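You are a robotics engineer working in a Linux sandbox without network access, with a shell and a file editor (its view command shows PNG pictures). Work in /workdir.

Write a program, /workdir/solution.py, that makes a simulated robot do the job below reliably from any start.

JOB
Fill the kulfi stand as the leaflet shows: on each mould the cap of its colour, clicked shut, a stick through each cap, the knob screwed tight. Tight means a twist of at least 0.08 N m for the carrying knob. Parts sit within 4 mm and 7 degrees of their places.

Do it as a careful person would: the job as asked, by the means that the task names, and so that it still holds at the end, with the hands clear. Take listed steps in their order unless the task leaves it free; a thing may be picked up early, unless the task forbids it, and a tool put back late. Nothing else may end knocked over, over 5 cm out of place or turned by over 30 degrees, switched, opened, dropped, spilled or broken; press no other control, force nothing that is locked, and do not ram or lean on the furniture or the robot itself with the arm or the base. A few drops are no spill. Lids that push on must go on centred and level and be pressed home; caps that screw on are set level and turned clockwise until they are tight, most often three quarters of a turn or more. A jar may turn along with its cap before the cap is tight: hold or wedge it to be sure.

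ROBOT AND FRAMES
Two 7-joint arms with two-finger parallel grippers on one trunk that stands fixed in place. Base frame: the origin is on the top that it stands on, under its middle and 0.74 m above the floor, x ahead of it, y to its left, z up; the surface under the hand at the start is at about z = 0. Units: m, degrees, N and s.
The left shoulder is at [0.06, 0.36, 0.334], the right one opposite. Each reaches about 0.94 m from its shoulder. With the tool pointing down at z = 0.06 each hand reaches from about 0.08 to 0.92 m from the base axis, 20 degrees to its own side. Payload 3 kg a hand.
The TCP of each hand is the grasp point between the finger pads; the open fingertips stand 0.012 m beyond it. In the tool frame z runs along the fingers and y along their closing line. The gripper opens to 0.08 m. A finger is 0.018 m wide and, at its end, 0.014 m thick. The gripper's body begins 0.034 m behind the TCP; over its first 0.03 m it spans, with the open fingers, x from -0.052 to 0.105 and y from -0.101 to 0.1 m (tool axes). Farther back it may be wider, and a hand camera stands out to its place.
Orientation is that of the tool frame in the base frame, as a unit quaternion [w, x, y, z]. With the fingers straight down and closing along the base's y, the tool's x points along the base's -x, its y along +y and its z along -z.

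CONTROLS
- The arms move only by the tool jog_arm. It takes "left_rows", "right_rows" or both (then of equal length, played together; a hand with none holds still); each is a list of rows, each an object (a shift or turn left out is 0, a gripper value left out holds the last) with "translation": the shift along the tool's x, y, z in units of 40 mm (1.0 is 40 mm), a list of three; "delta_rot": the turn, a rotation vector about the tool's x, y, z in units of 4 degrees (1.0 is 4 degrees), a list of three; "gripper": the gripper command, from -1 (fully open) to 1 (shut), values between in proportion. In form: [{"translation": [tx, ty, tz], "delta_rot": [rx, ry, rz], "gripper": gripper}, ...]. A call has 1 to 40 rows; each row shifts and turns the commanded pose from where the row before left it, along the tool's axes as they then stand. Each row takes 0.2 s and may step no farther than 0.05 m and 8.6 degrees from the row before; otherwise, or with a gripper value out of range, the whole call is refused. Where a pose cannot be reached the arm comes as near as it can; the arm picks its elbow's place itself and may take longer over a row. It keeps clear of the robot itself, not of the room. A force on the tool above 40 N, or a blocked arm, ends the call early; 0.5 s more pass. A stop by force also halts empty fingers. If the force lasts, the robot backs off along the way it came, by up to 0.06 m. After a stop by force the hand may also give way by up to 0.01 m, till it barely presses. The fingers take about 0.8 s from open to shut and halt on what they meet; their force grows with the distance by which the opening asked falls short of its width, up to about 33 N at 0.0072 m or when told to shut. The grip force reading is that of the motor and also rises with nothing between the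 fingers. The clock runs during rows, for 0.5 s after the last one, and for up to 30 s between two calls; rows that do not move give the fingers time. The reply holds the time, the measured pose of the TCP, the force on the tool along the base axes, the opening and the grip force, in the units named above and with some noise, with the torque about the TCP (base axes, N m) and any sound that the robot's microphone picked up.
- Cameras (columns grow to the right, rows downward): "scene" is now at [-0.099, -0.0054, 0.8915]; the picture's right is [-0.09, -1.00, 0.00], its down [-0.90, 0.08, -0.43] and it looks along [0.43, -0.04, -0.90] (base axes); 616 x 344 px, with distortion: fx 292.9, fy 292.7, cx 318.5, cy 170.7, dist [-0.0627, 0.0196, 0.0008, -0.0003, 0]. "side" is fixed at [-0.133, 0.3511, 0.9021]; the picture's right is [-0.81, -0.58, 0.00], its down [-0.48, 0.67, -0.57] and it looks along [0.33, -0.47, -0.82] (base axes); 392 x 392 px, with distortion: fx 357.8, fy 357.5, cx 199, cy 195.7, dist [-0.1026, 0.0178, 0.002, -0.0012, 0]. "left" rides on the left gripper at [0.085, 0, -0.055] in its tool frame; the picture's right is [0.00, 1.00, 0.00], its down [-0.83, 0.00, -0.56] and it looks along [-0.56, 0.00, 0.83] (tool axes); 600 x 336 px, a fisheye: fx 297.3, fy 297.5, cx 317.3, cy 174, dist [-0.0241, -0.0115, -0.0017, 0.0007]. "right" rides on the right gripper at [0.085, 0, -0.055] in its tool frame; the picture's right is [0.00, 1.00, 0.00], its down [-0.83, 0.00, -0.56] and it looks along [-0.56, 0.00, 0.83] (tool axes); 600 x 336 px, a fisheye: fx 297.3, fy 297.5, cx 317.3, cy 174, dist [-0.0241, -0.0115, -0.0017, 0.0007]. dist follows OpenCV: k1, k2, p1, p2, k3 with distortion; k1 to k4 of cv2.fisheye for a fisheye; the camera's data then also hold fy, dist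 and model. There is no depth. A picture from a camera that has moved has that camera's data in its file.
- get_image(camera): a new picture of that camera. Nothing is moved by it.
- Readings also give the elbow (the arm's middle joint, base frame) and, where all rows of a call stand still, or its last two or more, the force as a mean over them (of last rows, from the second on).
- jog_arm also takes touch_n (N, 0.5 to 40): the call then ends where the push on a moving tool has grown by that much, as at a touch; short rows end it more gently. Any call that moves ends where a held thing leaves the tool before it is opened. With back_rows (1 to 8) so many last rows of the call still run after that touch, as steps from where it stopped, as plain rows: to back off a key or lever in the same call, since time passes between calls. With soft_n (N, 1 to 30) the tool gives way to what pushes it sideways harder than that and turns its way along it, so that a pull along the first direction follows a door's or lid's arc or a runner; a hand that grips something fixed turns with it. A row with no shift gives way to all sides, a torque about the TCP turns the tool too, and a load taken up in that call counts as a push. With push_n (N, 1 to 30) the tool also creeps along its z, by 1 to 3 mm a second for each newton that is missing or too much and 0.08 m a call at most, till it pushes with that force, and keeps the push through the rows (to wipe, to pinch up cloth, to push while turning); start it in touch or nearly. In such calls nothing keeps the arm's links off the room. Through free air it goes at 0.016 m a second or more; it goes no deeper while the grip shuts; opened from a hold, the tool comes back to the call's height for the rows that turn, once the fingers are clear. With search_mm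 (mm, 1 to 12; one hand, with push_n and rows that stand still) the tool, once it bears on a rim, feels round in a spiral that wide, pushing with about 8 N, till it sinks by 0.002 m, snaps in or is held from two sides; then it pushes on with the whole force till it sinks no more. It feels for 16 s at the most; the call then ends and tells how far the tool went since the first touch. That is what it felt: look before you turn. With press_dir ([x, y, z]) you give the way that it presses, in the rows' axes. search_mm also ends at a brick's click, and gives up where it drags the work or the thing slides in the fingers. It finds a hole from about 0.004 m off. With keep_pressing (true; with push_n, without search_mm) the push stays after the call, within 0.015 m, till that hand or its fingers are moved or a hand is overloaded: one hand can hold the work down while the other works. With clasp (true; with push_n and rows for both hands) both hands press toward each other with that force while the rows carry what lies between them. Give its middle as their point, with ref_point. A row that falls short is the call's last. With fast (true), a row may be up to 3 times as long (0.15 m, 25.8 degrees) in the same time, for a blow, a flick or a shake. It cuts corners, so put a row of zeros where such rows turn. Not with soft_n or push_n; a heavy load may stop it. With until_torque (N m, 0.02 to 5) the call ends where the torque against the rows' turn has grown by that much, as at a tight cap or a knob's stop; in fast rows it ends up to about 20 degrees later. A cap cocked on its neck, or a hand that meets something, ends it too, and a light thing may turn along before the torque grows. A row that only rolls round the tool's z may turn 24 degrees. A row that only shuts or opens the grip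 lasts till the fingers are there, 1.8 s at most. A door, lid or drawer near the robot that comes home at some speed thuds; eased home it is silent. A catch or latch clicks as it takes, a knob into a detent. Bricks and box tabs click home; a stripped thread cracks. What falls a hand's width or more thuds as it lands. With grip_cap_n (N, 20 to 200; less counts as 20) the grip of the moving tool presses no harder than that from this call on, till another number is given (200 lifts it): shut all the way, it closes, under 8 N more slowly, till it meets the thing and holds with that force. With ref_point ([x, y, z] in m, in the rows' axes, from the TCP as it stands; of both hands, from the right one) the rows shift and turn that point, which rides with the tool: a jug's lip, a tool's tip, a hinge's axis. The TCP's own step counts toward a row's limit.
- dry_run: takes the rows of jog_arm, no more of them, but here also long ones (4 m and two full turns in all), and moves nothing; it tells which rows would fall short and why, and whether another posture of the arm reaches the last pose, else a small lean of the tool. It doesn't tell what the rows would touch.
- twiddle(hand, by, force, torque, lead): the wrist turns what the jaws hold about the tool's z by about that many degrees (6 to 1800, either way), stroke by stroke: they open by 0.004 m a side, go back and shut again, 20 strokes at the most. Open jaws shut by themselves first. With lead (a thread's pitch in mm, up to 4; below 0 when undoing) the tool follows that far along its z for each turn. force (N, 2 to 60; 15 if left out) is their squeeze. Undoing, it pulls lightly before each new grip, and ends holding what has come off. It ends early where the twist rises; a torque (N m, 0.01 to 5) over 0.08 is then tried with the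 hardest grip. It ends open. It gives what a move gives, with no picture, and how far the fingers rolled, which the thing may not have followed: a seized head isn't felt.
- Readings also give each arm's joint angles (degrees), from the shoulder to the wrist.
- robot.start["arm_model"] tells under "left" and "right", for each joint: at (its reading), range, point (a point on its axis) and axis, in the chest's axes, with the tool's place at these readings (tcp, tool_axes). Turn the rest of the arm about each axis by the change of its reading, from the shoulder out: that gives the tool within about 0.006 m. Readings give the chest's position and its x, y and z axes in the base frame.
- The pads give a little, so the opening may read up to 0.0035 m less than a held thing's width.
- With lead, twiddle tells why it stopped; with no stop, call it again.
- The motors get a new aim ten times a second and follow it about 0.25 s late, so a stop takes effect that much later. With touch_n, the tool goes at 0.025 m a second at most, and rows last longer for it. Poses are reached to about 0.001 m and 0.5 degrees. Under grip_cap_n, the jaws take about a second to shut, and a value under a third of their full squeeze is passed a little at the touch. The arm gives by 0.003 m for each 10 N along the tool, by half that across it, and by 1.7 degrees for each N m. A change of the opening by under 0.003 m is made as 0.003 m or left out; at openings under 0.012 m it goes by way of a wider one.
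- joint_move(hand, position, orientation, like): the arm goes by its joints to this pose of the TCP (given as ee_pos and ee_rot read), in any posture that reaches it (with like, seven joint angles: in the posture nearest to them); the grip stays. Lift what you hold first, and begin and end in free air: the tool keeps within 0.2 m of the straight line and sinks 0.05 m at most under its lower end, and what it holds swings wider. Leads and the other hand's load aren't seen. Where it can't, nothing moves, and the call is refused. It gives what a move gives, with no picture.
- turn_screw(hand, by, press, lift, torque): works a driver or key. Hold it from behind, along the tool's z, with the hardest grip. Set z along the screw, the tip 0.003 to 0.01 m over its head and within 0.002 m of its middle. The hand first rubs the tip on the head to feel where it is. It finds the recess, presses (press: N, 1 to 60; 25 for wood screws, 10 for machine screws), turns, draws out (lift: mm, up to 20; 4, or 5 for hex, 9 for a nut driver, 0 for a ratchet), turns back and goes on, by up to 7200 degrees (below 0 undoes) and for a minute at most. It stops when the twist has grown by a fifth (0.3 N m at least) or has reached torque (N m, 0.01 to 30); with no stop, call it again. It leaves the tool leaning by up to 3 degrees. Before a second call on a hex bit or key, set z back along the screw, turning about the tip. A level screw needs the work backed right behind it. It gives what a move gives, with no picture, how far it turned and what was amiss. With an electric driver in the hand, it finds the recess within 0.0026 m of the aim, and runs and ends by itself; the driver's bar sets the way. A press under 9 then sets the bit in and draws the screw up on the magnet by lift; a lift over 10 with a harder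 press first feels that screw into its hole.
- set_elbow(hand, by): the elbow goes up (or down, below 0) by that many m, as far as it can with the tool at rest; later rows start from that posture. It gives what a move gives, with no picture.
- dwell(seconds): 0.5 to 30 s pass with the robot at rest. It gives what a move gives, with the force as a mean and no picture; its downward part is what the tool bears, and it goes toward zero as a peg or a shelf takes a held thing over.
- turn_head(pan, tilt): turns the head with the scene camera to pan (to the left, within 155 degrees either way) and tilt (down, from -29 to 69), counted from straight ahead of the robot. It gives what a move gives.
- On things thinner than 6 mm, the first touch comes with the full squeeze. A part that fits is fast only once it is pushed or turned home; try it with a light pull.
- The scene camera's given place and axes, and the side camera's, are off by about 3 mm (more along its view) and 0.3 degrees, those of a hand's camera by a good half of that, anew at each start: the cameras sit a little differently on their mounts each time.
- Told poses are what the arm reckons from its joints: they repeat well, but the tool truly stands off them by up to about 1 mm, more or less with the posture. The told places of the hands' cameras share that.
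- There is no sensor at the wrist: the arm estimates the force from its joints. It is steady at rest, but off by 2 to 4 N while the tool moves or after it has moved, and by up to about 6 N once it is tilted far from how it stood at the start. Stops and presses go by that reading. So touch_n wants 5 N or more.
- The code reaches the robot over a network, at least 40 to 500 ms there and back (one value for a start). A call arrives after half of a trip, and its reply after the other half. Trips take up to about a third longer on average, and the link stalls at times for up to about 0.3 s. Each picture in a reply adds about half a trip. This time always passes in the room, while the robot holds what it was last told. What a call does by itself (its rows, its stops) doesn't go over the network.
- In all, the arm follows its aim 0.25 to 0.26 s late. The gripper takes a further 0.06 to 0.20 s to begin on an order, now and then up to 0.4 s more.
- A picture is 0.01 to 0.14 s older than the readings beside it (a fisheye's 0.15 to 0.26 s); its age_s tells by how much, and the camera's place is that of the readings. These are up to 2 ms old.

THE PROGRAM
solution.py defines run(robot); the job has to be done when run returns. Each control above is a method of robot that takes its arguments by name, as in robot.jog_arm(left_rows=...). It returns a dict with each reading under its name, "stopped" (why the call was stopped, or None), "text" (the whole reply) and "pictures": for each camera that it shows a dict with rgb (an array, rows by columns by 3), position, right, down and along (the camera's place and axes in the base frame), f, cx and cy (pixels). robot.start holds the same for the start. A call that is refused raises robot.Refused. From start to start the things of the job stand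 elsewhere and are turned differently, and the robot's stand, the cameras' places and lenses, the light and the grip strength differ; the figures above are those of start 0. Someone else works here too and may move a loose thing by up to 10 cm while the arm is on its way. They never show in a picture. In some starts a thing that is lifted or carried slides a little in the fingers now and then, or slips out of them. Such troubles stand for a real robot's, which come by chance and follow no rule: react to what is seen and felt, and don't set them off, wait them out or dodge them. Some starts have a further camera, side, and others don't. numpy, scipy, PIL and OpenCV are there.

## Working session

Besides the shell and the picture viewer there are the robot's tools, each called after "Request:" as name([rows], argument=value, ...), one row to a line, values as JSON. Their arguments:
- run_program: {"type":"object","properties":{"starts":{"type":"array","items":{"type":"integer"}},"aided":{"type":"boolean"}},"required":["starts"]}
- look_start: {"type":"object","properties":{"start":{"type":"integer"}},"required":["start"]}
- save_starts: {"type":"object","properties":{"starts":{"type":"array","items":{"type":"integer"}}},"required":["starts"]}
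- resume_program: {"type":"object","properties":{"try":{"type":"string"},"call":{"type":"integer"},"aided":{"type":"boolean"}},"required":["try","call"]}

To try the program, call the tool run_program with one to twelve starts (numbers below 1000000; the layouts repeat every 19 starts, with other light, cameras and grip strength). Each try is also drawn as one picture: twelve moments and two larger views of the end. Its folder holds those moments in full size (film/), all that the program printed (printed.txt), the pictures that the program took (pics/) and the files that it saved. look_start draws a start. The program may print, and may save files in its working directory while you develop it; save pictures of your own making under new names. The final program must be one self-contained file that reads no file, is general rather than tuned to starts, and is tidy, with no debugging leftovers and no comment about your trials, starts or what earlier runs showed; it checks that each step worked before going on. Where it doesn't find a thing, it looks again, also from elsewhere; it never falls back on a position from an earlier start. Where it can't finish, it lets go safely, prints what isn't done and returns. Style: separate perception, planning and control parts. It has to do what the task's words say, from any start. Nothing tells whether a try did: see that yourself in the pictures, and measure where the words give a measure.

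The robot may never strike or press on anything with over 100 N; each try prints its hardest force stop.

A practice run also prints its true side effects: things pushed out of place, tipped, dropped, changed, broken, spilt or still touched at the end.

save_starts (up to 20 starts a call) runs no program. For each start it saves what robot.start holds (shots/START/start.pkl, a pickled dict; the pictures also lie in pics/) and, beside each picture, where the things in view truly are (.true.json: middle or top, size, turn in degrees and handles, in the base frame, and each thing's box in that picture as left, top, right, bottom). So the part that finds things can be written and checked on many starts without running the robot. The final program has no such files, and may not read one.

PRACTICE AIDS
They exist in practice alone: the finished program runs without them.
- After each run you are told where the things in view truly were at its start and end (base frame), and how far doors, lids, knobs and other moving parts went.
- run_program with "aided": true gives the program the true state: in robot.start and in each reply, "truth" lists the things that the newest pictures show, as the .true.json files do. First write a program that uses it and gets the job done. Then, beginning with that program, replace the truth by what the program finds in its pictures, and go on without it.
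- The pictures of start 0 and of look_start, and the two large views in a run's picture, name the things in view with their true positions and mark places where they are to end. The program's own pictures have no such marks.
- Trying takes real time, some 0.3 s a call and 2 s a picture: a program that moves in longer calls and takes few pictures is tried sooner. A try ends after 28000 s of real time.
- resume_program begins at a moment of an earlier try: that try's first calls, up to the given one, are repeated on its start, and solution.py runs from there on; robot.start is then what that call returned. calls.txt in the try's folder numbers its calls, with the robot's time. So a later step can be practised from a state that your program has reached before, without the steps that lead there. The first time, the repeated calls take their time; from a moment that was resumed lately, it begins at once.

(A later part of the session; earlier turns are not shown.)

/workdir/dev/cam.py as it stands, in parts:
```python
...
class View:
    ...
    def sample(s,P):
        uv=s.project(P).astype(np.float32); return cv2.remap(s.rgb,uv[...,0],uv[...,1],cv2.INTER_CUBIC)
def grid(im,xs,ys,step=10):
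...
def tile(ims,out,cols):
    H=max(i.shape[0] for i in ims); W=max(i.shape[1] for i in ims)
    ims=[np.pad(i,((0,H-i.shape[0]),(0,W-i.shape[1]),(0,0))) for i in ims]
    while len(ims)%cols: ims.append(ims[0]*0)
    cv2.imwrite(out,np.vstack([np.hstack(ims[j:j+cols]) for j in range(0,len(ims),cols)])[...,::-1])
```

Request:
resume_program(try="008_start0", call=98, aided=true)

```text
start 0: the program ran to its end; ended at 366 s after 52 calls; force stops 0; side effects: none; picture: runs/009_start0/film.png
truly, at the start (base frame, m): kulfi stand middle [0.342, -0.079, 0.074], turned -169.0 degrees; mango mould middle [0.303, 0.115, 0.048], turned -90.0 degrees; bamboo stick middle [0.426, -0.292, 0.074], turned -83.0 degrees; pista mould middle [0.443, 0.275, 0.048], turned -90.0 degrees; bamboo stick middle [0.432, -0.341, 0.074], turned -83.0 degrees; rose mould middle [0.378, 0.185, 0.048], turned -90.0 degrees; bamboo stick middle [0.439, -0.391, 0.074], turned -83.0 degrees; malai mould middle [0.448, 0.115, 0.048], turned 121.0 degrees; bamboo stick middle [0.445, -0.441, 0.074], turned -83.0 degrees; jamun mould middle [0.164, 0.201, 0.044], turned 107.0 degrees; bamboo stick middle [0.451, -0.49, 0.074], turned -83.0 degrees; yellow mould cap middle [0.337, -0.384, 0.016], turned -83.0 degrees; green mould cap middle [0.248, -0.4, 0.016], turned -83.0 degrees; pink mould cap middle [0.331, -0.299, 0.016], turned -83.0 degrees; white mould cap middle [0.243, -0.315, 0.016], turned -83.0 degrees; purple mould cap middle [0.264, -0.483, 0.016], turned -83.0 degrees
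truly, at the end (base frame, m): kulfi stand middle [0.345, -0.082, 0.074], turned -167.0 degrees; mango mould middle [0.282, -0.077, 0.056], turned -89.0 degrees; bamboo stick middle [0.426, -0.292, 0.074], turned -83.0 degrees; pista mould middle [0.443, 0.275, 0.048], turned -90.0 degrees; bamboo stick middle [0.282, -0.077, 0.086], turned -175.0 degrees; rose mould middle [0.378, 0.185, 0.048], turned -90.0 degrees; bamboo stick middle [0.439, -0.391, 0.074], turned -83.0 degrees; malai mould middle [0.448, 0.115, 0.048], turned 121.0 degrees; bamboo stick middle [0.445, -0.441, 0.074], turned -83.0 degrees; jamun mould middle [0.164, 0.201, 0.044], turned 107.0 degrees; bamboo stick middle [0.451, -0.49, 0.074], turned -83.0 degrees; yellow mould cap middle [0.282, -0.077, 0.102], turned -80.0 degrees; green mould cap middle [0.248, -0.399, 0.016], turned -83.0 degrees; pink mould cap middle [0.331, -0.299, 0.016], turned -83.0 degrees; white mould cap middle [0.243, -0.315, 0.016], turned -83.0 degrees; purple mould cap middle [0.264, -0.483, 0.016], turned -83.0 degrees
445, -0.0818, 0.1627] yaw -5 F [-0.6, -0.1, 2.6] Tz -0.02 w 0.0503 0.2 ['fingers rolled: 2.0', 'strokes: 2', 'stopped: the twist at the wrist rose to the torque asked for']
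the twist at the wrist rose to the torque asked for
   truth 2 ['kulfi stand', [0.345, -0.082, 0.074], -167.0, 0, [0.0, 0.147]]
{'left': -0.4588221357139698, 'right': -5.395525956453461} [0.6, -9.2, 45.7, 155.2, 12.5, 33.3, 40.7]
grip 0.06 -> 0.0596 0.0 [-0.8, 0.0, 2.6] 319.3 None
[0.282, -0.077, 0.102]
at stick t 329.8 [0.433, -0.3408, 0.1383] yaw 90 F [-1.3, -0.8, 2.9] Tz -0.02 w 0.0296 0.2 []
grip 0 -> 0.0048 33.3 [-2.4, -0.3, 3.9] 331.0 None
lifted t 334.3 [0.4315, -0.3415, 0.1997] yaw 90 F [-0.7, -0.6, 0.8] Tz -0.08 w 0.0052 33.7 []
hover t 340.6 [0.2823, -0.0773, 0.2602] yaw -7 F [0.2, 1.2, 1.8] Tz 0.06 w 0.0052 33.2 []
   truth 6 ['bamboo stick', [0.282, -0.078, 0.196], -176.0, 1, [0.125, 0.266]]
touch t 346.7 [0.2821, -0.0766, 0.2209] yaw -8 F [-1.7, -0.5, 2.1] Tz 0.01 w 0.0052 32.9 []
   truth 7 ['bamboo stick', [0.282, -0.077, 0.156], -177.0, 0, [0.086, 0.226]]
down t 349.8 [0.2822, -0.0776, 0.1998] yaw -7 F [-2.2, -0.6, 1.0] Tz -0.05 w 0.0052 33.0 []
   truth 8 ['bamboo stick', [0.283, -0.078, 0.135], -176.0, 0, [0.065, 0.205]]
down t 352.7 [0.2819, -0.0773, 0.1793] yaw -7 F [-1.4, 0.1, 4.3] Tz 0.07 w 0.0052 33.4 []
   truth 9 ['bamboo stick', [0.282, -0.078, 0.115], -176.0, 0, [0.045, 0.185]]
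down t 355.6 [0.2821, -0.0772, 0.1599] yaw -8 F [0.1, 0.1, 2.1] Tz -0.05 w 0.0052 32.7 []
   truth 10 ['bamboo stick', [0.282, -0.077, 0.095], -177.0, 0, [0.025, 0.165]]
down t 358.4 [0.2824, -0.0769, 0.1507] yaw -8 F [-1.5, -1.7, 3.2] Tz -0.03 w 0.0052 33.0 ['stopped in row 4 (right hand): the force on the tool changed by as much as was asked; the commanded pose now l']
   truth 11 ['bamboo stick', [0.281, -0.077, 0.086], -176.0, 1, [0.016, 0.156]]
down t 360.8 [0.2823, -0.077, 0.1507] yaw -8 F [-2.2, -1.5, 2.1] Tz -0.09 w 0.0052 32.9 ['stopped in row 2 (right hand): the force on the tool changed by as much as was asked; the commanded pose now l']
   truth 12 ['bamboo stick', [0.281, -0.077, 0.086], -176.0, 1, [0.016, 0.156]]
grip 0.03 -> 0.03 0.0 [-1.7, -2.1, 0.5] 363.1 None
   truth 13 ['kulfi stand', [0.345, -0.082, 0.074], -167.0, 0, [0.0, 0.147]]
   truth 13 ['mango mould', [0.282, -0.077, 0.056], -89.0, 0, [0.012, 0.1]]
   truth 13 ['bamboo stick', [0.282, -0.077, 0.086], -175.0, 2, [0.016, 0.156]]
   truth 13 ['yellow mould cap', [0.282, -0.077, 0.102], -80.0, 0, [0.09, 0.113]]
```

```bash
cd /workdir; head -45 runs/009_start0/printed.txt | cut -c1-260
```

```text
twiddle t 276.3 [0.3456, -0.0821, 0.1632] yaw -56 F [0.8, -1.6, 1.1] Tz -0.13 w 0.0503 0.0 ['fingers rolled: 360.0', 'strokes: 3']
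None
   truth 0 ['kulfi stand', [0.345, -0.082, 0.074], -167.0, 0, [0.0, 0.147]]
twiddle t 302.9 [0.3445, -0.0819, 0.1628] yaw 7 F [-1.3, -0.5, 2.1] Tz -0.01 w 0.0503 0.1 ['fingers rolled: 172.0', 'strokes: 3', 'stopped: the twist at the wrist rose to the torque asked for']
the twist at the wrist rose to the torque asked for
   truth 1 ['kulfi stand', [0.345, -0.082, 0.074], -167.0, 0, [0.0, 0.147]]
time_s: 302.9
left_ee_pos: [0.4007, 0.3, 0.2481]
left_ee_rot: [-0.002, 0.004, 1.0, -0.002]
left_ft_force: [1.7, -0.3, -0.6]
left_mean force: [1.65, -0.33, -0.64]
left_torque: [0.04, 0.29, -0.07]
left_gripper_width: 0.0603
left_finger_force: 0.0
left_joint angles: [11.0, -29.3, -1.2, 161.1, -0.5, 48.4, 10.0]
left_elbow: [-0.0211, 0.377, 0.65]
right_ee_pos: [0.3445, -0.0819, 0.1628]
right_ee_rot: [-0.008, -0.065, 0.998, -0.008]
right_ft_force: [-1.3, -0.5, 2.1]
right_mean force: [-1.42, -0.6, 2.19]
right_torque: [0.01, -0.03, -0.01]
right_gripper_width: 0.0503
right_finger_force: 0.1
right_joint angles: [1.8, -9.1, 44.6, 155.2, 11.8, 33.1, 28.4]
right_elbow: [0.0658, -0.302, 0.6547]
chest position: [-0.0001, 0.0001, 0.3341]
chest axes: [[1.0, 0.0, 0.0], [0.0, 1.0, 0.0], [0.0, 0.0, 1.0]]
head pan, tilt: [-5.1, 64.6]
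fingers rolled: 172.0
strokes: 3
stopped: the twist at the wrist rose to the torque asked for
twiddle t 317.0 [0.3445, -0.0818, 0.1627] yaw -5 F [-0.6, -0.1, 2.6] Tz -0.02 w 0.0503 0.2 ['fingers rolled: 2.0', 'strokes: 2', 'stopped: the twist at the wrist rose to the torque asked for']
the twist at the wrist rose to the torque asked for
   truth 2 ['kulfi stand', [0.345, -0.082, 0.074], -167.0, 0, [0.0, 0.147]]
{'left': -0.4588221357139698, 'right': -5.395525956453461} [0.6, -9.2, 45.7, 155.2, 12.5, 33.3, 40.7]
grip 0.06 -> 0.0596 0.0 [-0.8, 0.0, 2.6] 319.3 None
[0.282, -0.077, 0.102]
at stick t 329.8 [0.433, -0.3408, 0.1383] yaw 90 F [-1.3, -0.8, 2.9] Tz -0.02 w 0.0296 0.2 []
grip 0 -> 0.0048 33.3 [-2.4, -0.3, 3.9] 331.0 None
lifted t 334.3 [0.4315, -0.3415, 0.1997] yaw 90 F [-0.7, -0.6, 0.8] Tz -0.08 w 0.0052 33.7 []
hover t 340.6 [0.2823, -0.0773, 0.2602] yaw -7 F [0.2, 1.2, 1.8] Tz 0.06 w 0.0052 33.2 []
   truth 6 ['bamboo stick', [0.282, -0.078, 0.196], -176.0, 1, [0.125, 0.266]]
touch t 346.7 [0.2821, -0.0766, 0.2209] yaw -8 F [-1.7, -0.5, 2.1] Tz 0.01 w 0.0052 32.9 []
   truth 7 ['bamboo stick', [0.282, -0.077, 0.156], -177.0, 0, [0.086, 0.226]]
down t 349.8 [0.2822, -0.0776, 0.1998] yaw -7 F [-2.2, -0.6, 1.0] Tz -0.05 w 0.0052 33.0 []
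```

View /workdir/runs/009_start0/film.png

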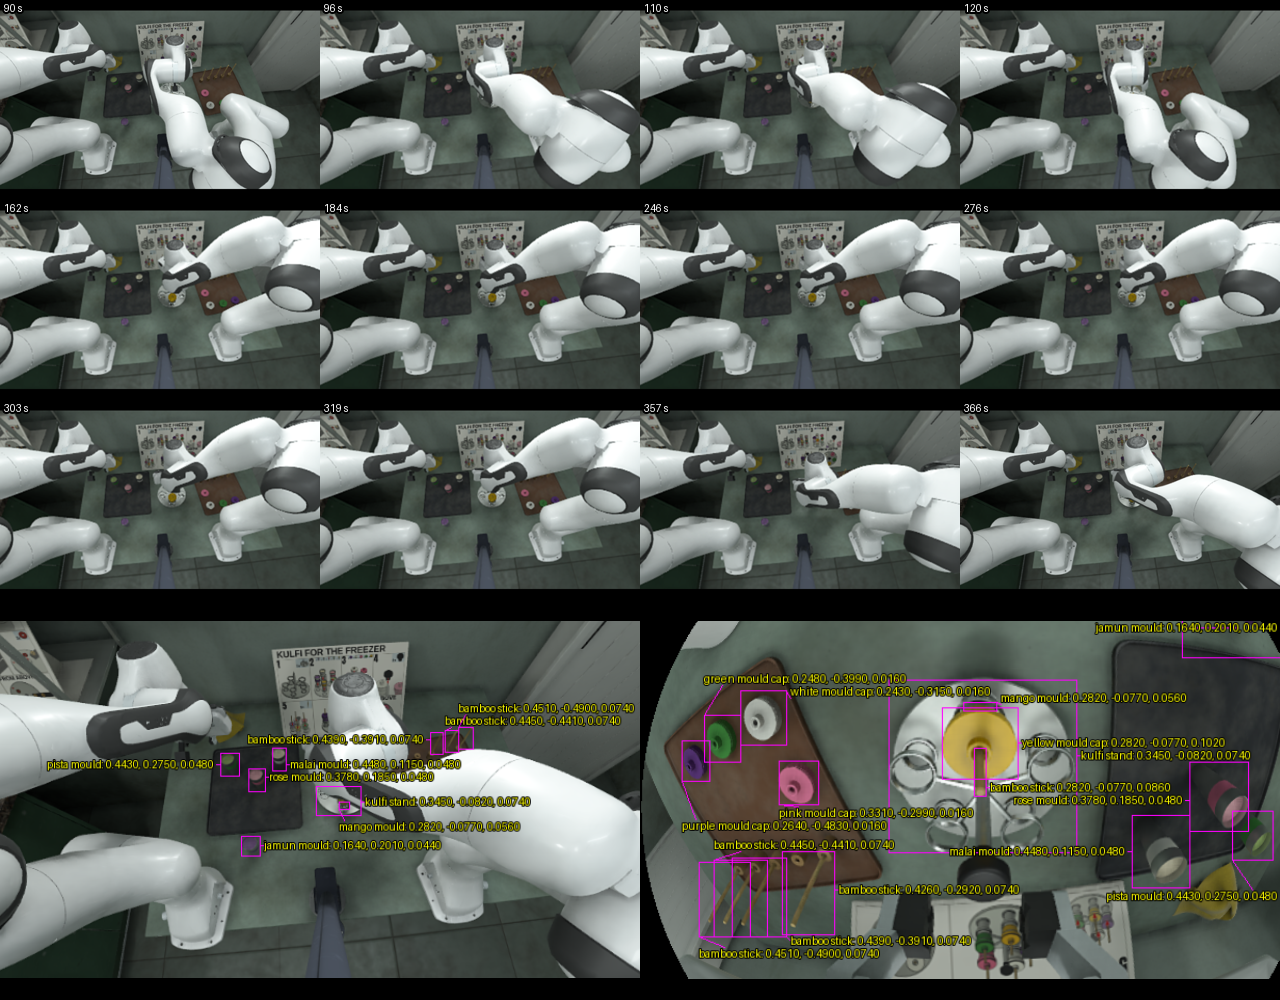

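View /workdir/start0/pics/000_scene.png

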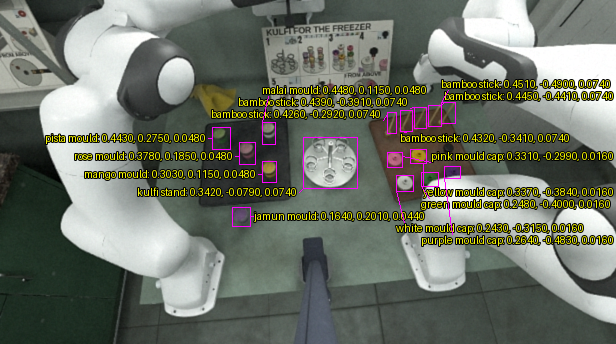

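```bash
cd /workdir; ls start0/pics pics shots/0 shots/0/pics; python3 - <<'E'
import pickle,numpy as np
for r in ('003','004','005','006','007'):
    try:
        L=pickle.load(open(f'runs/{r}_start0/log.pkl','rb'))
    except Exception as e: print(r,e); continue
    print(r,[(i,p['cam'][0],np.round(p['position'],2).tolist()) for i,p in enumerate(L)])
E
cat shots/0/pics/*scene*.true.json | head -c 1200
```

```text
pics:

shots/0:
pics
start.pkl

shots/0/pics:
000_left.json
000_left.png
000_left.true.json
000_right.json
000_right.png
000_right.true.json
000_scene.json
000_scene.png
000_scene.true.json
000_side.json
000_side.png
000_side.true.json

start0/pics:
000_left.json
000_left.png
000_right.json
000_right.png
000_scene.json
000_scene.png
000_side.json
000_side.png
003 [(0, 'l', [0.32, 0.25, 0.38]), (1, 'l', [0.27, 0.2, 0.31]), (2, 'l', [0.28, -0.08, 0.32]), (3, 'l', [0.28, -0.08, 0.25]), (4, 'l', [0.22, -0.08, 0.25]), (5, 'l', [0.34, 0.05, 0.25]), (6, 'l', [0.47, -0.08, 0.25]), (7, 'l', [0.34, 0.11, 0.25]), (8, 'l', [0.22, 0.12, 0.22]), (9, 'l', [0.22, 0.11, 0.17]), (10, 'l', [0.17, 0.11, 0.17]), (11, 'r', [0.24, -0.38, 0.3]), (12, 'r', [0.34, -0.47, 0.25]), (13, 'r', [0.25, -0.44, 0.25]), (14, 'r', [0.25, -0.44, 0.25]), (15, 'r', [0.25, -0.44, 0.25]), (16, 'r', [0.36, -0.39, 0.25]), (17, 'r', [0.31, -0.39, 0.22]), (18, 's', [-0.1, -0.01, 0.89]), (19, 's', [-0.13, 0.35, 0.9])]
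004 [Errno 2] No such file or directory: 'runs/004_start0/log.pkl'
005 [(0, 'r', [0.36, -0.64, 0.3]), (1, 'r', [0.36, -0.59, 0.17]), (2, 'r', [0.36, -0.64, 0.07]), (3, 'r', [0.36, -0.6, 0.07]), (4, 'r', [0.34, -0.52, 0.09]), (5, 'r', [0.34, -0.28, 0.25]), (6, 'r', [0.34, -0.27, 0.13]), (7, 'r', [0.34, -0.16, 0.25]), (8, 'r', [0.43, -0.08, 0.25]), (9, 'r', [0.26, -0.08, 0.25]), (10, 'l', [0.4, 0.22, 0.25]), (11, 'l', [0.4, 0.22, 0.25]), (12, 'r', [0.4, -0.42, 0.3]), (13, 's', [-0.1, -0.01, 0.89]), (14, 'r', [0.39, -0.42, 0.23]), (15, 'r', [0.39, -0.42, 0.23]), (16, 's', [-0.1, -0.01, 0.89])]
006 [(0, 'l', [0.31, 0.2, 0.36]), (1, 'l', [0.23, -0.08, 0.25]), (2, 'l', [0.34, 0.04, 0.25]), (3, 'l', [0.46, -0.08, 0.25]), (4, 'l', [0.34, 0.07, 0.33]), (5, 'l', [0.34, 0.13, 0.25]), (6, 'l', [0.3, 0.2, 0.25]), (7, 'l', [0.3, 0.2, 0.18]), (8, 'l', [0.22, 0.12, 0.18]), (9, 'l', [0.19, 0.11, 0.18]), (10, 'l', [0.17, 0.1, 0.11]), (11, 'l', [0.32, 0.35, 0.36]), (12, 'r', [0.27, -0.2, 0.35]), (13, 'r', [0.23, -0.08, 0.24]), (14, 'r', [0.34, -0.19, 0.24]), (15, 'r', [0.46, -0.08, 0.24]), (16, 'r', [0.34, -0.22, 0.32]), (17, 'r', [0.34, -0.29, 0.13]), (18, 'r', [0.34, -0.28, 0.27]), (19, 'r', [0.33, -0.39, 0.27]), (20, 'r', [0.34, -0.39, 0.22]), (21, 'r', [0.44, -0.48, 0.22]), (22, 'r', [0.27, -0.48, 0.23]), (23, 'r', [0.26, -0.48, 0.14]), (24, 'r', [0.26, -0.48, 0.11]), (25, 'r', [0.23, -0.48, 0.08]), (26, 'r', [0.25, -0.38, 0.15]), (27, 'r', [0.25, -0.38, 0.11]), (28, 'r', [0.23, -0.38, 0.09]), (29, 'r', [0.26, -0.52, 0.19]), (30, 'r', [0.26, -0.53, 0.19])]
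007 [(0, 'l', [0.22, 0.11, 0.14]), (1, 'l', [0.19, -0.06, 0.21]), (2, 'l', [0.19, -0.06, 0.15]), (3, 'l', [0.19, -0.06, 0.26]), (4, 'r', [0.25, -0.38, 0.11]), (5, 'r', [0.25, -0.38, 0.07]), (6, 'r', [0.19, -0.06, 0.19]), (7, 'r', [0.19, -0.06, 0.17]), (8, 'r', [0.19, -0.06, 0.15]), (9, 'r', [0.19, -0.06, 0.24]), (10, 'r', [0.26, -0.49, 0.12]), (11, 'r', [0.26, -0.49, 0.08]), (12, 'r', [0.26, -0.08, 0.24]), (13, 'r', [0.26, -0.08, 0.23]), (14, 'r', [0.43, -0.08, 0.22]), (15, 'r', [0.43, -0.08, 0.22]), (16, 'r', [0.43, -0.08, 0.22]), (17, 'r', [0.29, -0.01, 0.27]), (18, 'r', [0.29, -0.01, 0.27]), (19, 'r', [0.29, -0.01, 0.27]), (20, 'r', [0.21, 0.01, 0.32]), (21, 'r', [0.16, 0.0, 0.3]), (22, 'r', [0.14, -0.0, 0.24]), (23, 'r', [0.14, -0.0, 0.24])]
{"time_s": 0.0, "things": [{"name": "kulfi stand", "centre": [0.342, -0.079, 0.074], "size": [0.184, 0.184, 0.147], "yaw": -169.0, "tilt": 0, "foot_top_z": [0.0, 0.147], "box": [303, 137, 357, 188]}, {"name": "mango mould", "centre": [0.303, 0.115, 0.048], "size": [0.042, 0.042, 0.088], "yaw": -90.0, "tilt": 0, "foot_top_z": [0.004, 0.092], "box": [262, 161, 276, 182]}, {"name": "bamboo stick", "centre": [0.426, -0.292, 0.074], "size": [0.006, 0.006, 0.14], "yaw": -83.0, "tilt": 0, "foot_top_z": [0.004, 0.144], "box": [387, 112, 396, 133]}, {"name": "pista mould", "centre": [0.443, 0.275, 0.048], "size": [0.042, 0.042, 0.088], "yaw": -90.0, "tilt": 0, "foot_top_z": [0.004, 0.092], "box": [212, 127, 230, 149]}, {"name": "bamboo stick", "centre": [0.432, -0.341, 0.074], "size": [0.006, 0.006, 0.14], "yaw": -83.0, "tilt": 0, "foot_top_z": [0.004, 0.144], "box": [400, 110, 412, 131]}, {"name": "rose mould", "centre": [0.378, 0.185, 0.048], "size": [0.042, 0.042, 0.088], "yaw": -90.0, "tilt": 0, "foot_top_z": [0.004, 0.092], "box": [239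, 142, 255, 164]}, {"name": "bamboo stick", "centre": [0.439, -0.391, 0.074], "size": [0.006, 0.006, 0.14], "yaw": -83.0, "tilt": 0, "foot_top_z": [0.004
```

```bash
cd /workdir; cat > dev/t1.py <<'E'
import sys,pickle; sys.path.insert(0,'dev')
from cam import *
L=pickle.load(open('runs/005_start0/log.pkl','rb'))
ims=[cv2.resize(L[i]['rgb'][::-1,::-1],None,fx=1.6,fy=1.6,interpolation=cv2.INTER_CUBIC) for i in (10,12,14,15)]
tile(ims,'dev/a.png',2)
E
python3 dev/t1.py
```

```text
(no output)
```

View /workdir/dev/a.png

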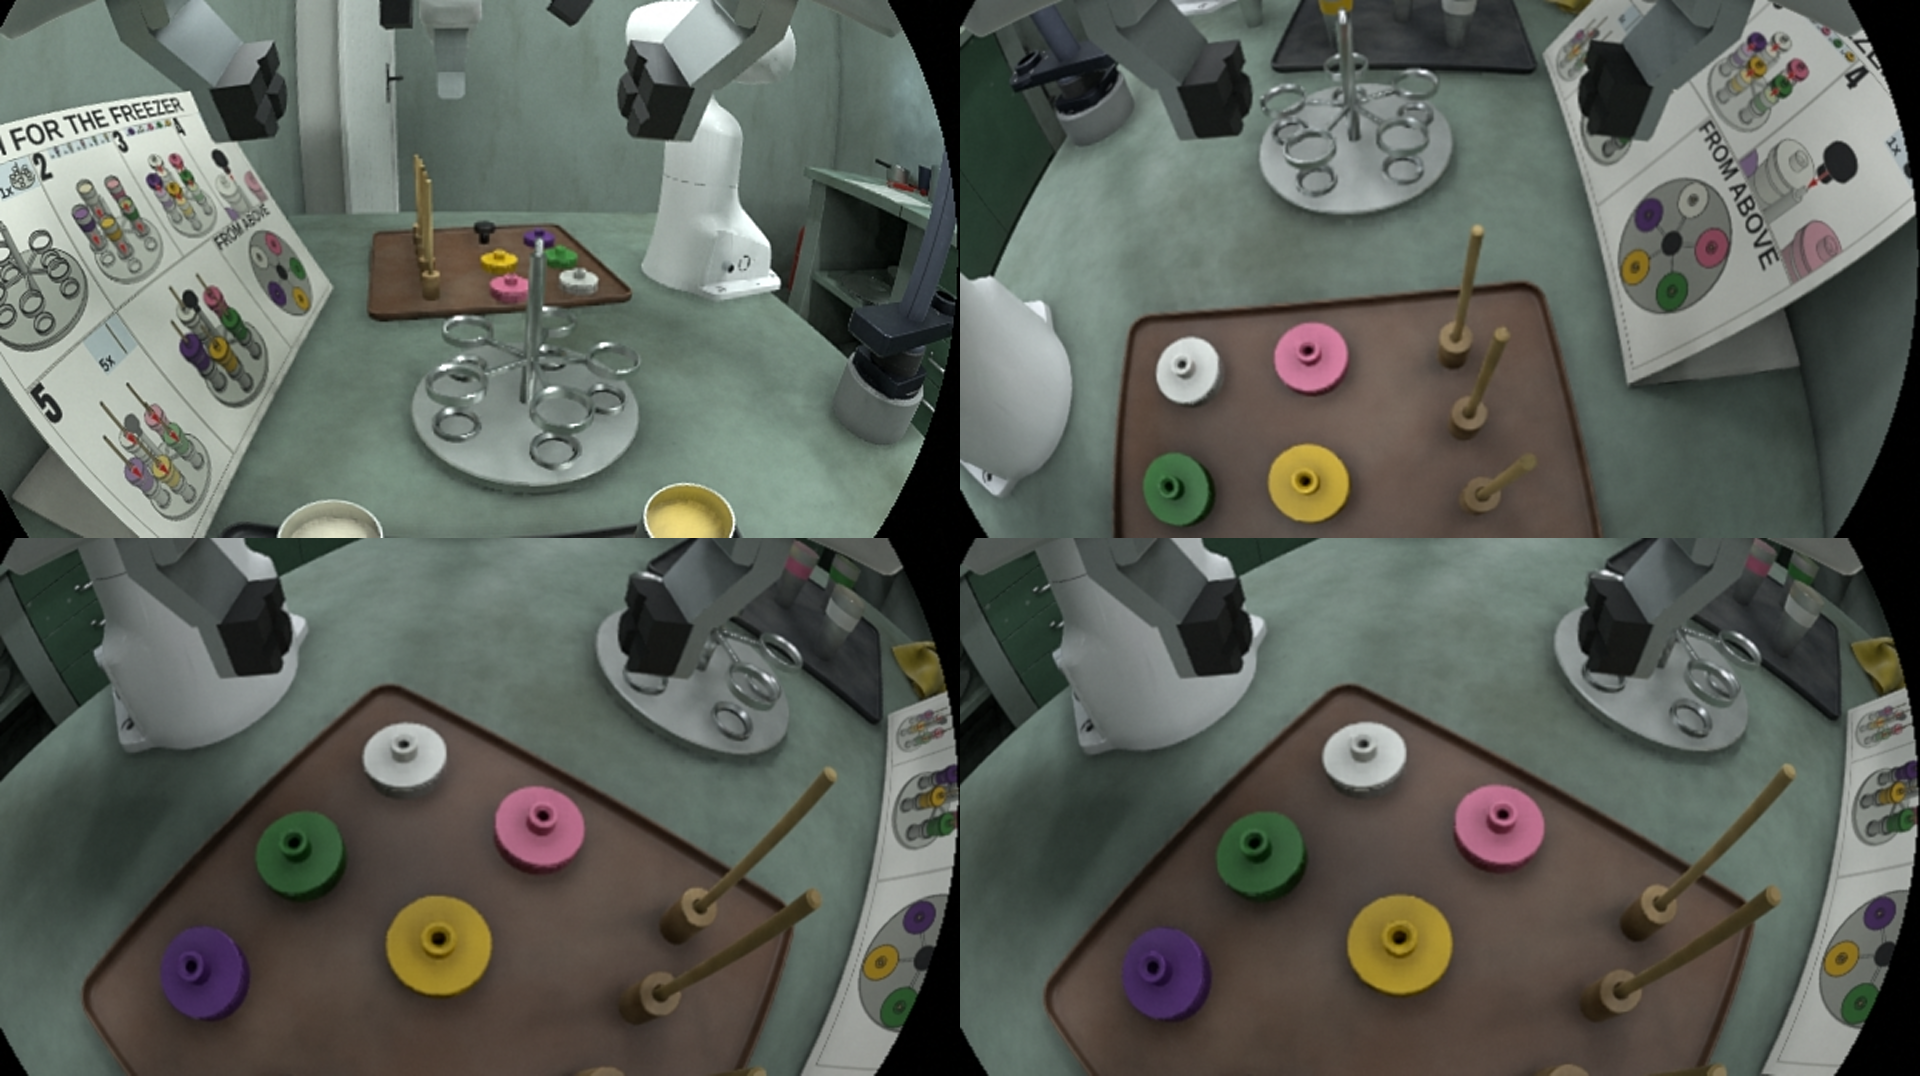

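Request:
save_starts(starts=[19,20,21,22,23,24,25,26,27,28,29,30,31,32,33,34,35,36,37])

```text
shots/19: start.pkl, pics/000_scene.true.json, pics/000_right.true.json, pics/000_left.true.json, pics/000_side.true.json
shots/20: start.pkl, pics/000_scene.true.json, pics/000_right.true.json, pics/000_left.true.json, pics/000_side.true.json
shots/21: start.pkl, pics/000_scene.true.json, pics/000_right.true.json, pics/000_left.true.json, pics/000_side.true.json
shots/22: start.pkl, pics/000_scene.true.json, pics/000_right.true.json, pics/000_left.true.json, pics/000_side.true.json
shots/23: start.pkl, pics/000_scene.true.json, pics/000_right.true.json, pics/000_left.true.json, pics/000_side.true.json
shots/24: start.pkl, pics/000_scene.true.json, pics/000_right.true.json, pics/000_left.true.json, pics/000_side.true.json
shots/25: start.pkl, pics/000_scene.true.json, pics/000_right.true.json, pics/000_left.true.json, pics/000_side.true.json
shots/26: start.pkl, pics/000_scene.true.json, pics/000_right.true.json, pics/000_left.true.json, pics/000_side.true.json
shots/27: start.pkl, pics/000_scene.true.json, pics/000_right.true.json, pics/000_left.true.json, pics/000_side.true.json
shots/28: start.pkl, pics/000_scene.true.json, pics/000_right.true.json, pics/000_left.true.json, pics/000_side.true.json
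shots/29: start.pkl, pics/000_scene.true.json, pics/000_right.true.json, pics/000_left.true.json, pics/000_side.true.json
shots/30: start.pkl, pics/000_scene.true.json, pics/000_right.true.json, pics/000_left.true.json, pics/000_side.true.json
shots/31: start.pkl, pics/000_scene.true.json, pics/000_right.true.json, pics/000_left.true.json, pics/000_side.true.json
shots/32: start.pkl, pics/000_scene.true.json, pics/000_right.true.json, pics/000_left.true.json, pics/000_side.true.json
shots/33: start.pkl, pics/000_scene.true.json, pics/000_right.true.json, pics/000_left.true.json, pics/000_side.true.json
shots/34: start.pkl, pics/000_scene.true.json, pics/000_right.true.json, pics/000_left.true.json, pics/000_side.true.json
shots/35: start.pkl, pics/000_scene.true.json, pics/000_right.true.json, pics/000_left.true.json, pics/000_side.true.json
shots/36: start.pkl, pics/000_scene.true.json, pics/000_right.true.json, pics/000_left.true.json, pics/000_side.true.json
shots/37: start.pkl, pics/000_scene.true.json, pics/000_right.true.json, pics/000_left.true.json, pics/000_side.true.json
```

```bash
cd /workdir; cat > dev/tab2.py <<'E'
import pickle,json,glob,numpy as np
def things(s):
    T={}
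    st=[]
    for f in glob.glob(f'shots/{s}/pics/*.true.json'):
        for t in json.load(open(f))['things']:
            if 'stick' in t['name']:
                if t['centre'][:2] not in st: st.append(t['centre'][:2])
            else: T[t['name'].split()[0]]=t
    return T,sorted(st,key=lambda p:-p[1])
if __name__=='__main__':
  for k in range(19):
    for s in (k,k+19):
        S=pickle.load(open(f'shots/{s}/start.pkl','rb')); T,st=things(s)
        f=lambda n: ('%4d,%4d'%tuple(np.round(np.array(T[n]['centre'][:2])*1000)) if n in T else '   ?,   ?')
        print('%2d'%s,f('kulfi'),'%5d'%T['kulfi']['yaw'] if 'kulfi' in T else '',' | '.join(f(n) for n in('mango','pista','rose','malai','jamun','yellow','green','pink','white','purple')),len(st),np.round(S['chest position'],3),'side' in S['pictures'])
E
python3 dev/tab2.py
```

```text
 0  342, -79  -169  303, 115 |  443, 275 |  378, 185 |  448, 115 |  164, 201 |  337,-384 |  248,-400 |  331,-299 |  243,-315 |  264,-483 5 [-0.     0.     0.334] True
19  342, -79  -169  303, 115 |  443, 275 |  378, 185 |  448, 115 |  164, 201 |  337,-383 |  248,-399 |  332,-298 |  243,-314 |  264,-483 5 [ 0.    -0.     0.334] True
 1  401,   2  -172  303, 215 |  443, 375 |  378, 285 |  401, 177 |  162, 248 |  346,-276 |  256,-274 |  359,-192 |  269,-189 |  254,-359 5 [ 0.    -0.     0.334] True
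20  401,   2  -172  303, 215 |  443, 375 |  378, 285 |  401, 177 |  162, 248 |  346,-276 |  256,-273 |  359,-192 |  269,-189 |  254,-359 5 [0.    0.    0.334] True
 2  367, -92   163  280, 112 |  408, 282 |  349, 187 |  410, 126 |  219, 290 |  351,-373 |  261,-377 |  356,-288 |  266,-292 |  265,-462 5 [ 0.    -0.     0.334] True
21  367, -92   163  280, 112 |  408, 282 |  349, 187 |  410, 126 |  219, 290 |  351,-373 |  261,-377 |  356,-288 |  266,-292 |  265,-462 5 [-0.     0.     0.334] True
 3  401, -57   -78  288, 137 |  419, 304 |  359, 211 |  425, 135 |  289, 252 |  362,-341 |  272,-349 |  364,-256 |  274,-264 |  279,-434 5 [-0.     0.     0.334] True
22  401, -57   -78  288, 137 |  419, 304 |  359, 211 |  425, 135 |  289, 252 |  361,-341 |  272,-349 |  364,-256 |  274,-264 |  279,-434 5 [0.    0.    0.334] True
 4  422,  33   -87  287, 214 |  430, 371 |  363, 283 |  471, 219 |  241, 395 |  357,-257 |  268,-266 |  359,-172 |  269,-181 |  276,-351 5 [-0.     0.     0.334] True
23  422,  33   -87  287, 214 |  430, 371 |  363, 283 |  471, 219 |  241, 395 |  357,-257 |  268,-266 |  359,-172 |  269,-181 |  276,-351 5 [-0.     0.     0.334] True
 5  423,  21   101  299, 209 |  432, 375 |  371, 282 |  476, 178 |  258, 427 |  336,-276 |  246,-281 |  342,-191 |  252,-196 |  251,-366 5 [-0.     0.     0.334] True
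24  423,  21   101  299, 209 |  432, 375 |  371, 282 |  476, 178 |  258, 427 |  336,-276 |  246,-281 |  342,-191 |  252,-196 |  251,-366 5 [ 0.    -0.     0.334] True
 6  387,  16   117  303, 215 |  443, 375 |  378, 285 |  403, 185 |  243, 376 |  333,-293 |  246,-314 |  322,-208 |  235,-230 |  266,-397 5 [ 0.    -0.     0.334] True
25  387,  16   117  303, 215 |  443, 375 |  378, 285 |  403, 185 |  243, 376 |  333,-293 |  246,-314 |  322,-208 |  235,-230 |  266,-397 5 [-0.     0.     0.334] True
 7  341, 105   -25  280, 324 |  427, 478 |  358, 391 |  469, 291 |  324, 457 |  334,-176 |  244,-178 |  341, -91 |  251, -93 |  247,-263 5 [ 0.    -0.     0.334] True
26  341, 105   -25  280, 324 |  427, 478 |  358, 391 |  469, 291 |  324, 457 |  334,-176 |  244,-178 |  341, -91 |  251, -93 |  247,-263 5 [0.    0.    0.334] True
 8  405, -61   -94  303, 165 |  443, 325 |  378, 235 |  460, 137 |  179, 206 |  349,-336 |  259,-348 |  348,-251 |  258,-263 |  270,-432 5 [ 0.    -0.     0.334] True
27  405, -61   -94  303, 165 |  443, 325 |  378, 235 |  460, 137 |  179, 206 |  348,-337 |  259,-348 |  348,-251 |  258,-263 |  270,-432 5 [0.    0.    0.334] True
 9  421,   8   -83  296, 194 |  428, 361 |  367, 267 |  461, 167 |  241, 344 |  323,-273 |  235,-289 |  319,-188 |  230,-204 |  249,-373 5 [-0.    -0.     0.334] True
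28  421,   8   -83  296, 194 |  428, 361 |  367, 267 |  461, 167 |  241, 344 |  323,-273 |  235,-289 |  319,-188 |  230,-204 |  249,-373 5 [-0.    -0.     0.334] True
10  340, 108   -16  253, 315 |  393, 475 |  328, 385 |  451, 319 |  271, 413 |  306,-168 |  217,-175 |  310, -83 |  220, -90 |  223,-259 5 [-0.     0.     0.334] True
29  340, 108   -16  253, 315 |  393, 475 |  328, 385 |  451, 319 |  271, 413 |  306,-168 |  217,-175 |  310, -83 |  220, -90 |  223,-260 5 [ 0.    -0.     0.334] True
11  392,  26   103  303, 215 |  443, 375 |  378, 285 |  447, 222 |  246, 353 |  331,-266 |  242,-276 |  332,-180 |  242,-190 |  251,-360 5 [-0.    -0.     0.334] True
30  392,  26   103  303, 215 |  443, 375 |  378, 285 |  447, 222 |  246, 353 |  331,-266 |  242,-276 |  332,-180 |  242,-190 |  251,-360 5 [ 0.    -0.     0.334] True
12  340,  64   -70  303, 265 |  443, 425 |  378, 335 |  463, 255 |  321, 473 |  322,-221 |  232,-225 |  328,-136 |  238,-140 |  236,-310 5 [-0.     0.     0.334] True
31  340,  64   -70  303, 265 |  443, 425 |  378, 335 |  463, 255 |  321, 473 |  322,-221 |  232,-225 |  328,-136 |  238,-140 |  236,-310 5 [-0.     0.     0.334] True
13  405,  63    72  293, 273 |  425, 440 |  364, 347 |  413, 265 |  321, 409 |  362,-220 |  272,-227 |  365,-135 |  275,-142 |  279,-312 5 [0.    0.    0.334] True
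32  405,  63    72  293, 273 |  425, 440 |  364, 347 |  413, 265 |  321, 409 |  362,-220 |  272,-227 |  365,-135 |  275,-142 |  279,-312 5 [0.    0.    0.334] True
14  334, -91    -5  292, 123 |  425, 288 |  364, 196 |  439,  85 |  231, 268 |  324,-365 |  235,-379 |  321,-280 |  232,-294 |  248,-463 5 [ 0.    -0.     0.334] True
33  334, -91    -5  292, 123 |  425, 288 |  364, 196 |  439,  85 |  231, 268 |  324,-365 |  235,-379 |  321,-280 |  232,-294 |  248,-463 5 [ 0.    -0.     0.334] True
15  406, -55   -88  284, 154 |  430, 308 |  362, 221 |  468, 104 |  235, 315 |  362,-338 |  271,-341 |  368,-253 |  278,-256 |  275,-426 5 [ 0.    -0.     0.334] True
34  406, -55   -88  284, 154 |  430, 309 |  362, 221 |  468, 104 |  235, 315 |  362,-338 |  272,-341 |  368,-253 |  278,-256 |  275,-426 5 [-0.     0.     0.334] True
16  352, 122    -4  283, 310 |  422, 471 |  358, 380 |  400, 322 |  265, 429 |  331,-170 |  242,-184 |  327, -85 |  238, -99 |  256,-268 5 [0.    0.    0.334] True
35  352, 122    -4  283, 310 |  422, 471 |  358, 380 |  400, 322 |  265, 429 |  331,-170 |  242,-184 |  327, -85 |  238, -99 |  256,-268 5 [0.    0.    0.334] True
17  352,   0  -110  300, 218 |  437, 381 |  373, 290 |  401, 184 |  247, 351 |  340,-286 |  251,-294 |  342,-200 |  252,-209 |  259,-379 5 [-0.     0.     0.334] True
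36  352,   0  -110  300, 218 |  437, 381 |  373, 290 |  401, 184 |  247, 351 |  340,-286 |  251,-294 |  342,-200 |  252,-209 |  259,-379 5 [ 0.    -0.     0.334] True
18  403, -86  -122  303, 115 |  443, 275 |  378, 185 |  463, 105 |  118, 175 |  334,-379 |  244,-379 |  344,-295 |  254,-295 |  244,-465 5 [0.    0.    0.334] True
37  403, -86  -122  303, 115 |  443, 275 |  378, 185 |  463, 105 |  118, 176 |  334,-379 |  244,-379 |  344,-295 |  254,-295 |  245,-464 5 [ 0.    -0.     0.334] True
```

```bash
cd /workdir; cat > dev/t1.py <<'E'
import sys,pickle; sys.path.insert(0,'dev')
from cam import *
ims=[]
for s in (4,5,9,14,16,18):
    S=pickle.load(open(f'shots/{s}/start.pkl','rb'))
    for c in ('scene','side'):
        if c=='side' : continue
        v=View(S['pictures'][c]); 
        xs=np.arange(0.95,-0.25,-0.003); ys=np.arange(1.0,-1.0,-0.003); Y,X=np.meshgrid(ys,xs)
        im=v.sample(np.stack([X,Y,0*X],-1)); im=grid(im,ys,xs,100); cv2.putText(im,str(s),(30,40),0,0.8,(0,255,255),2); ims.append(im)
tile(ims,'dev/a.png',3)
E
python3 dev/t1.py
```

```text
(no output)
```

View /workdir/dev/a.png

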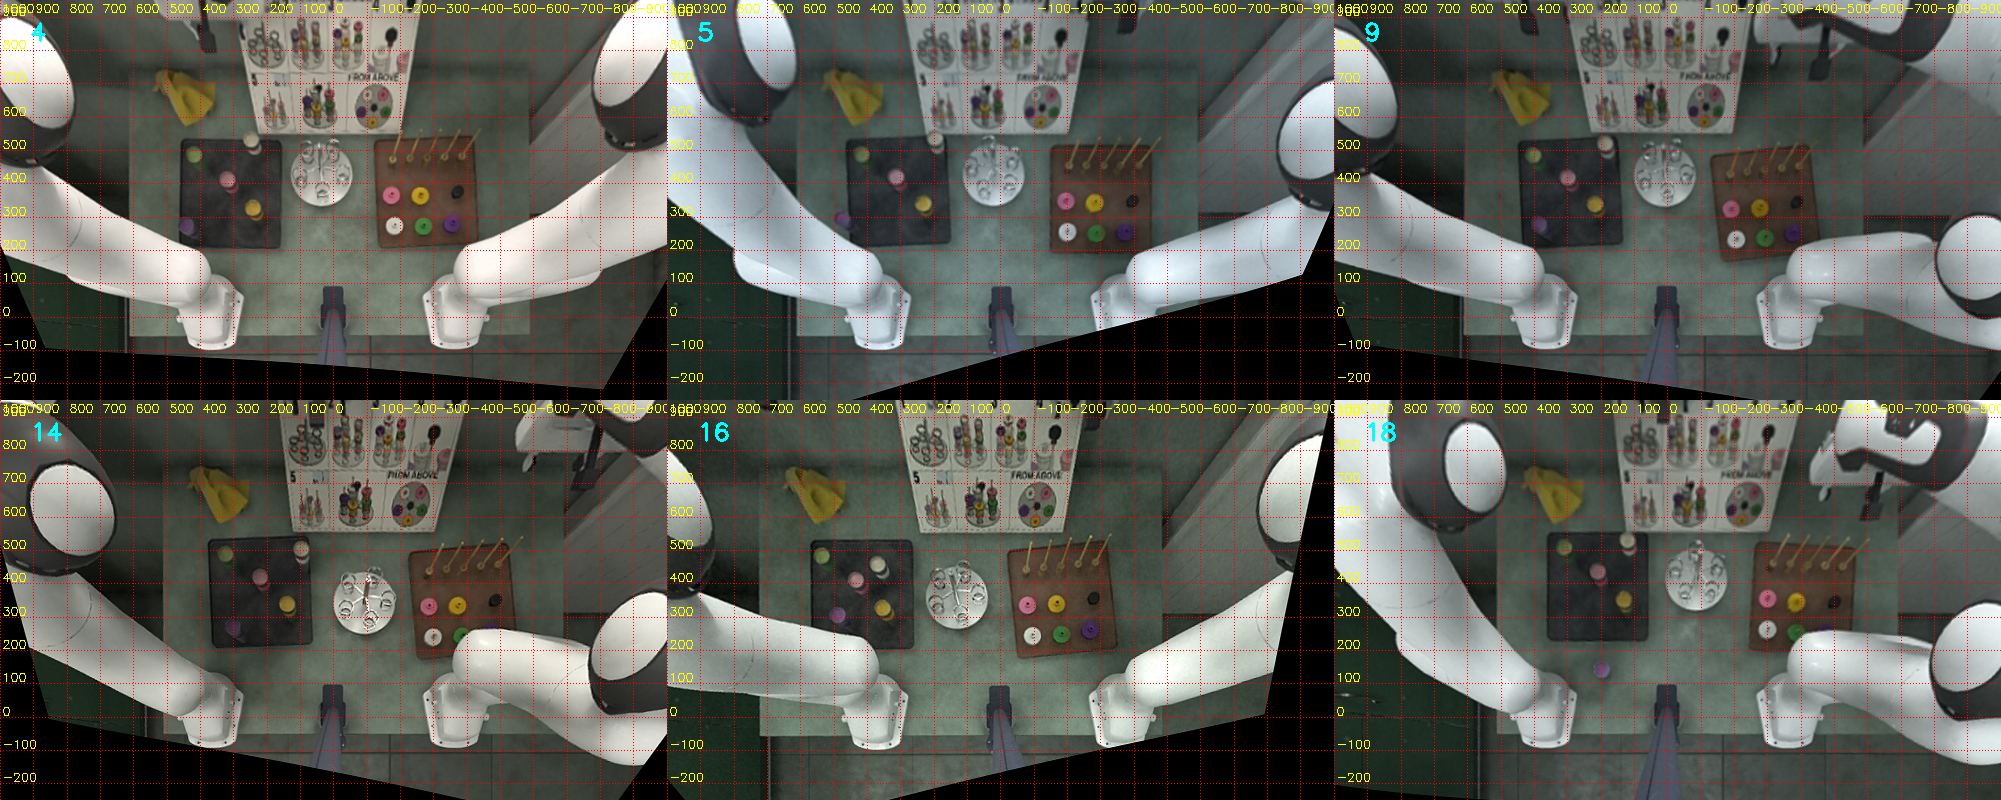

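```bash
cd /workdir; cat > dev/t1.py <<'E'
import sys,pickle; sys.path.insert(0,'dev')
from cam import *
for s,yc in ((4,0.0),(16,0.13)):
    S=pickle.load(open(f'shots/{s}/start.pkl','rb'))
    a,b=View(S['pictures']['scene']),View(S['pictures']['side']); best=[]
    for al in range(25,80,2):
      for x0 in np.arange(0.53,0.58,0.005):
        Y,U=np.meshgrid(np.arange(-0.15,0.15,0.002)+yc,np.arange(0.02,0.18,0.002)); P=np.stack([x0+U*np.cos(np.radians(al)),Y,U*np.sin(np.radians(al))],-1)
        i,j=[v.sample(P).astype(float).mean(2).ravel() for v in(a,b)]; best.append((np.corrcoef(i,j)[0,1],al,x0))
    print(sorted(best)[-3:])
S=pickle.load(open('shots/0/start.pkl','rb')); print(S['arm_model']['right']); print(S['text'][-600:])
E
python3 dev/t1.py
```

```text
[(np.float64(0.9303149418668637), 59, np.float64(0.555)), (np.float64(0.9308438119708912), 63, np.float64(0.56)), (np.float64(0.9309252597485445), 61, np.float64(0.555))]
[(np.float64(0.8746498455481404), 67, np.float64(0.5750000000000001)), (np.float64(0.8772288778757297), 63, np.float64(0.5650000000000001)), (np.float64(0.8780232821978475), 65, np.float64(0.5700000000000001))]
{'at': [-3.84, -39.4, -0.13, 158.75, -0.04, 60.93, -3.73], 'range': [[-164.0, 164.0], [-99.0, 99.0], [-164.0, 164.0], [6.0, 174.0], [-164.0, 164.0], [-33.0, 179.0], [-209.0, 119.0]], 'point': [[0.06, -0.36, 0.0], [0.06, -0.36, 0.0], [-0.1401, -0.3466, 0.2442], [-0.0766, -0.351, 0.2966], [0.2977, -0.3766, 0.1803], [0.2977, -0.3766, 0.1803], [0.385, -0.3825, 0.0729]], 'axis': [[0.0, 0.0, 1.0], [0.0669, 0.9978, 0.0], [-0.6334, 0.0425, 0.7727], [0.0687, 0.9976, 0.0015], [0.8697, -0.0592, -0.49], [0.0684, 0.9977, 0.0009], [-0.0046, 0.0013, -1.0]], 'slides': [False, False, False, False, False, False, False], 'tcp': [0.3846, -0.3824, -0.0271],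 'tool_axes': [[-1.0, 0.0034, 0.0046], [0.0034, 1.0, 0.0012], [-0.0046, 0.0013, -1.0]]}
ue: [0.0, 0.0, 0.0]
left_gripper_width: 0.0799
left_finger_force: 0.0
left_joint angles: [24.8, 29.0, 6.5, 81.0, -3.4, 70.2, 31.7]
left_elbow: [0.2599, 0.257, 0.5708]
right_ee_pos: [0.3846, -0.3824, 0.3069]
right_ee_rot: [-0.003, 0.002, 1.0, 0.001]
right_ft_force: [0.0, 0.0, 0.0]
right_torque: [0.0, 0.0, 0.0]
right_gripper_width: 0.0799
right_finger_force: 0.0
right_joint angles: [-3.8, -39.4, -0.1, 158.7, 0.0, 60.9, -3.7]
right_elbow: [-0.0769, -0.351, 0.6311]
chest position: [-0.0001, 0.0001, 0.3341]
chest axes: [[1.0, 0.0, 0.0], [0.0, 1.0, 0.0], [0.0, 0.0, 1.0]]
head pan, tilt: [-5.1, 64.6]
```

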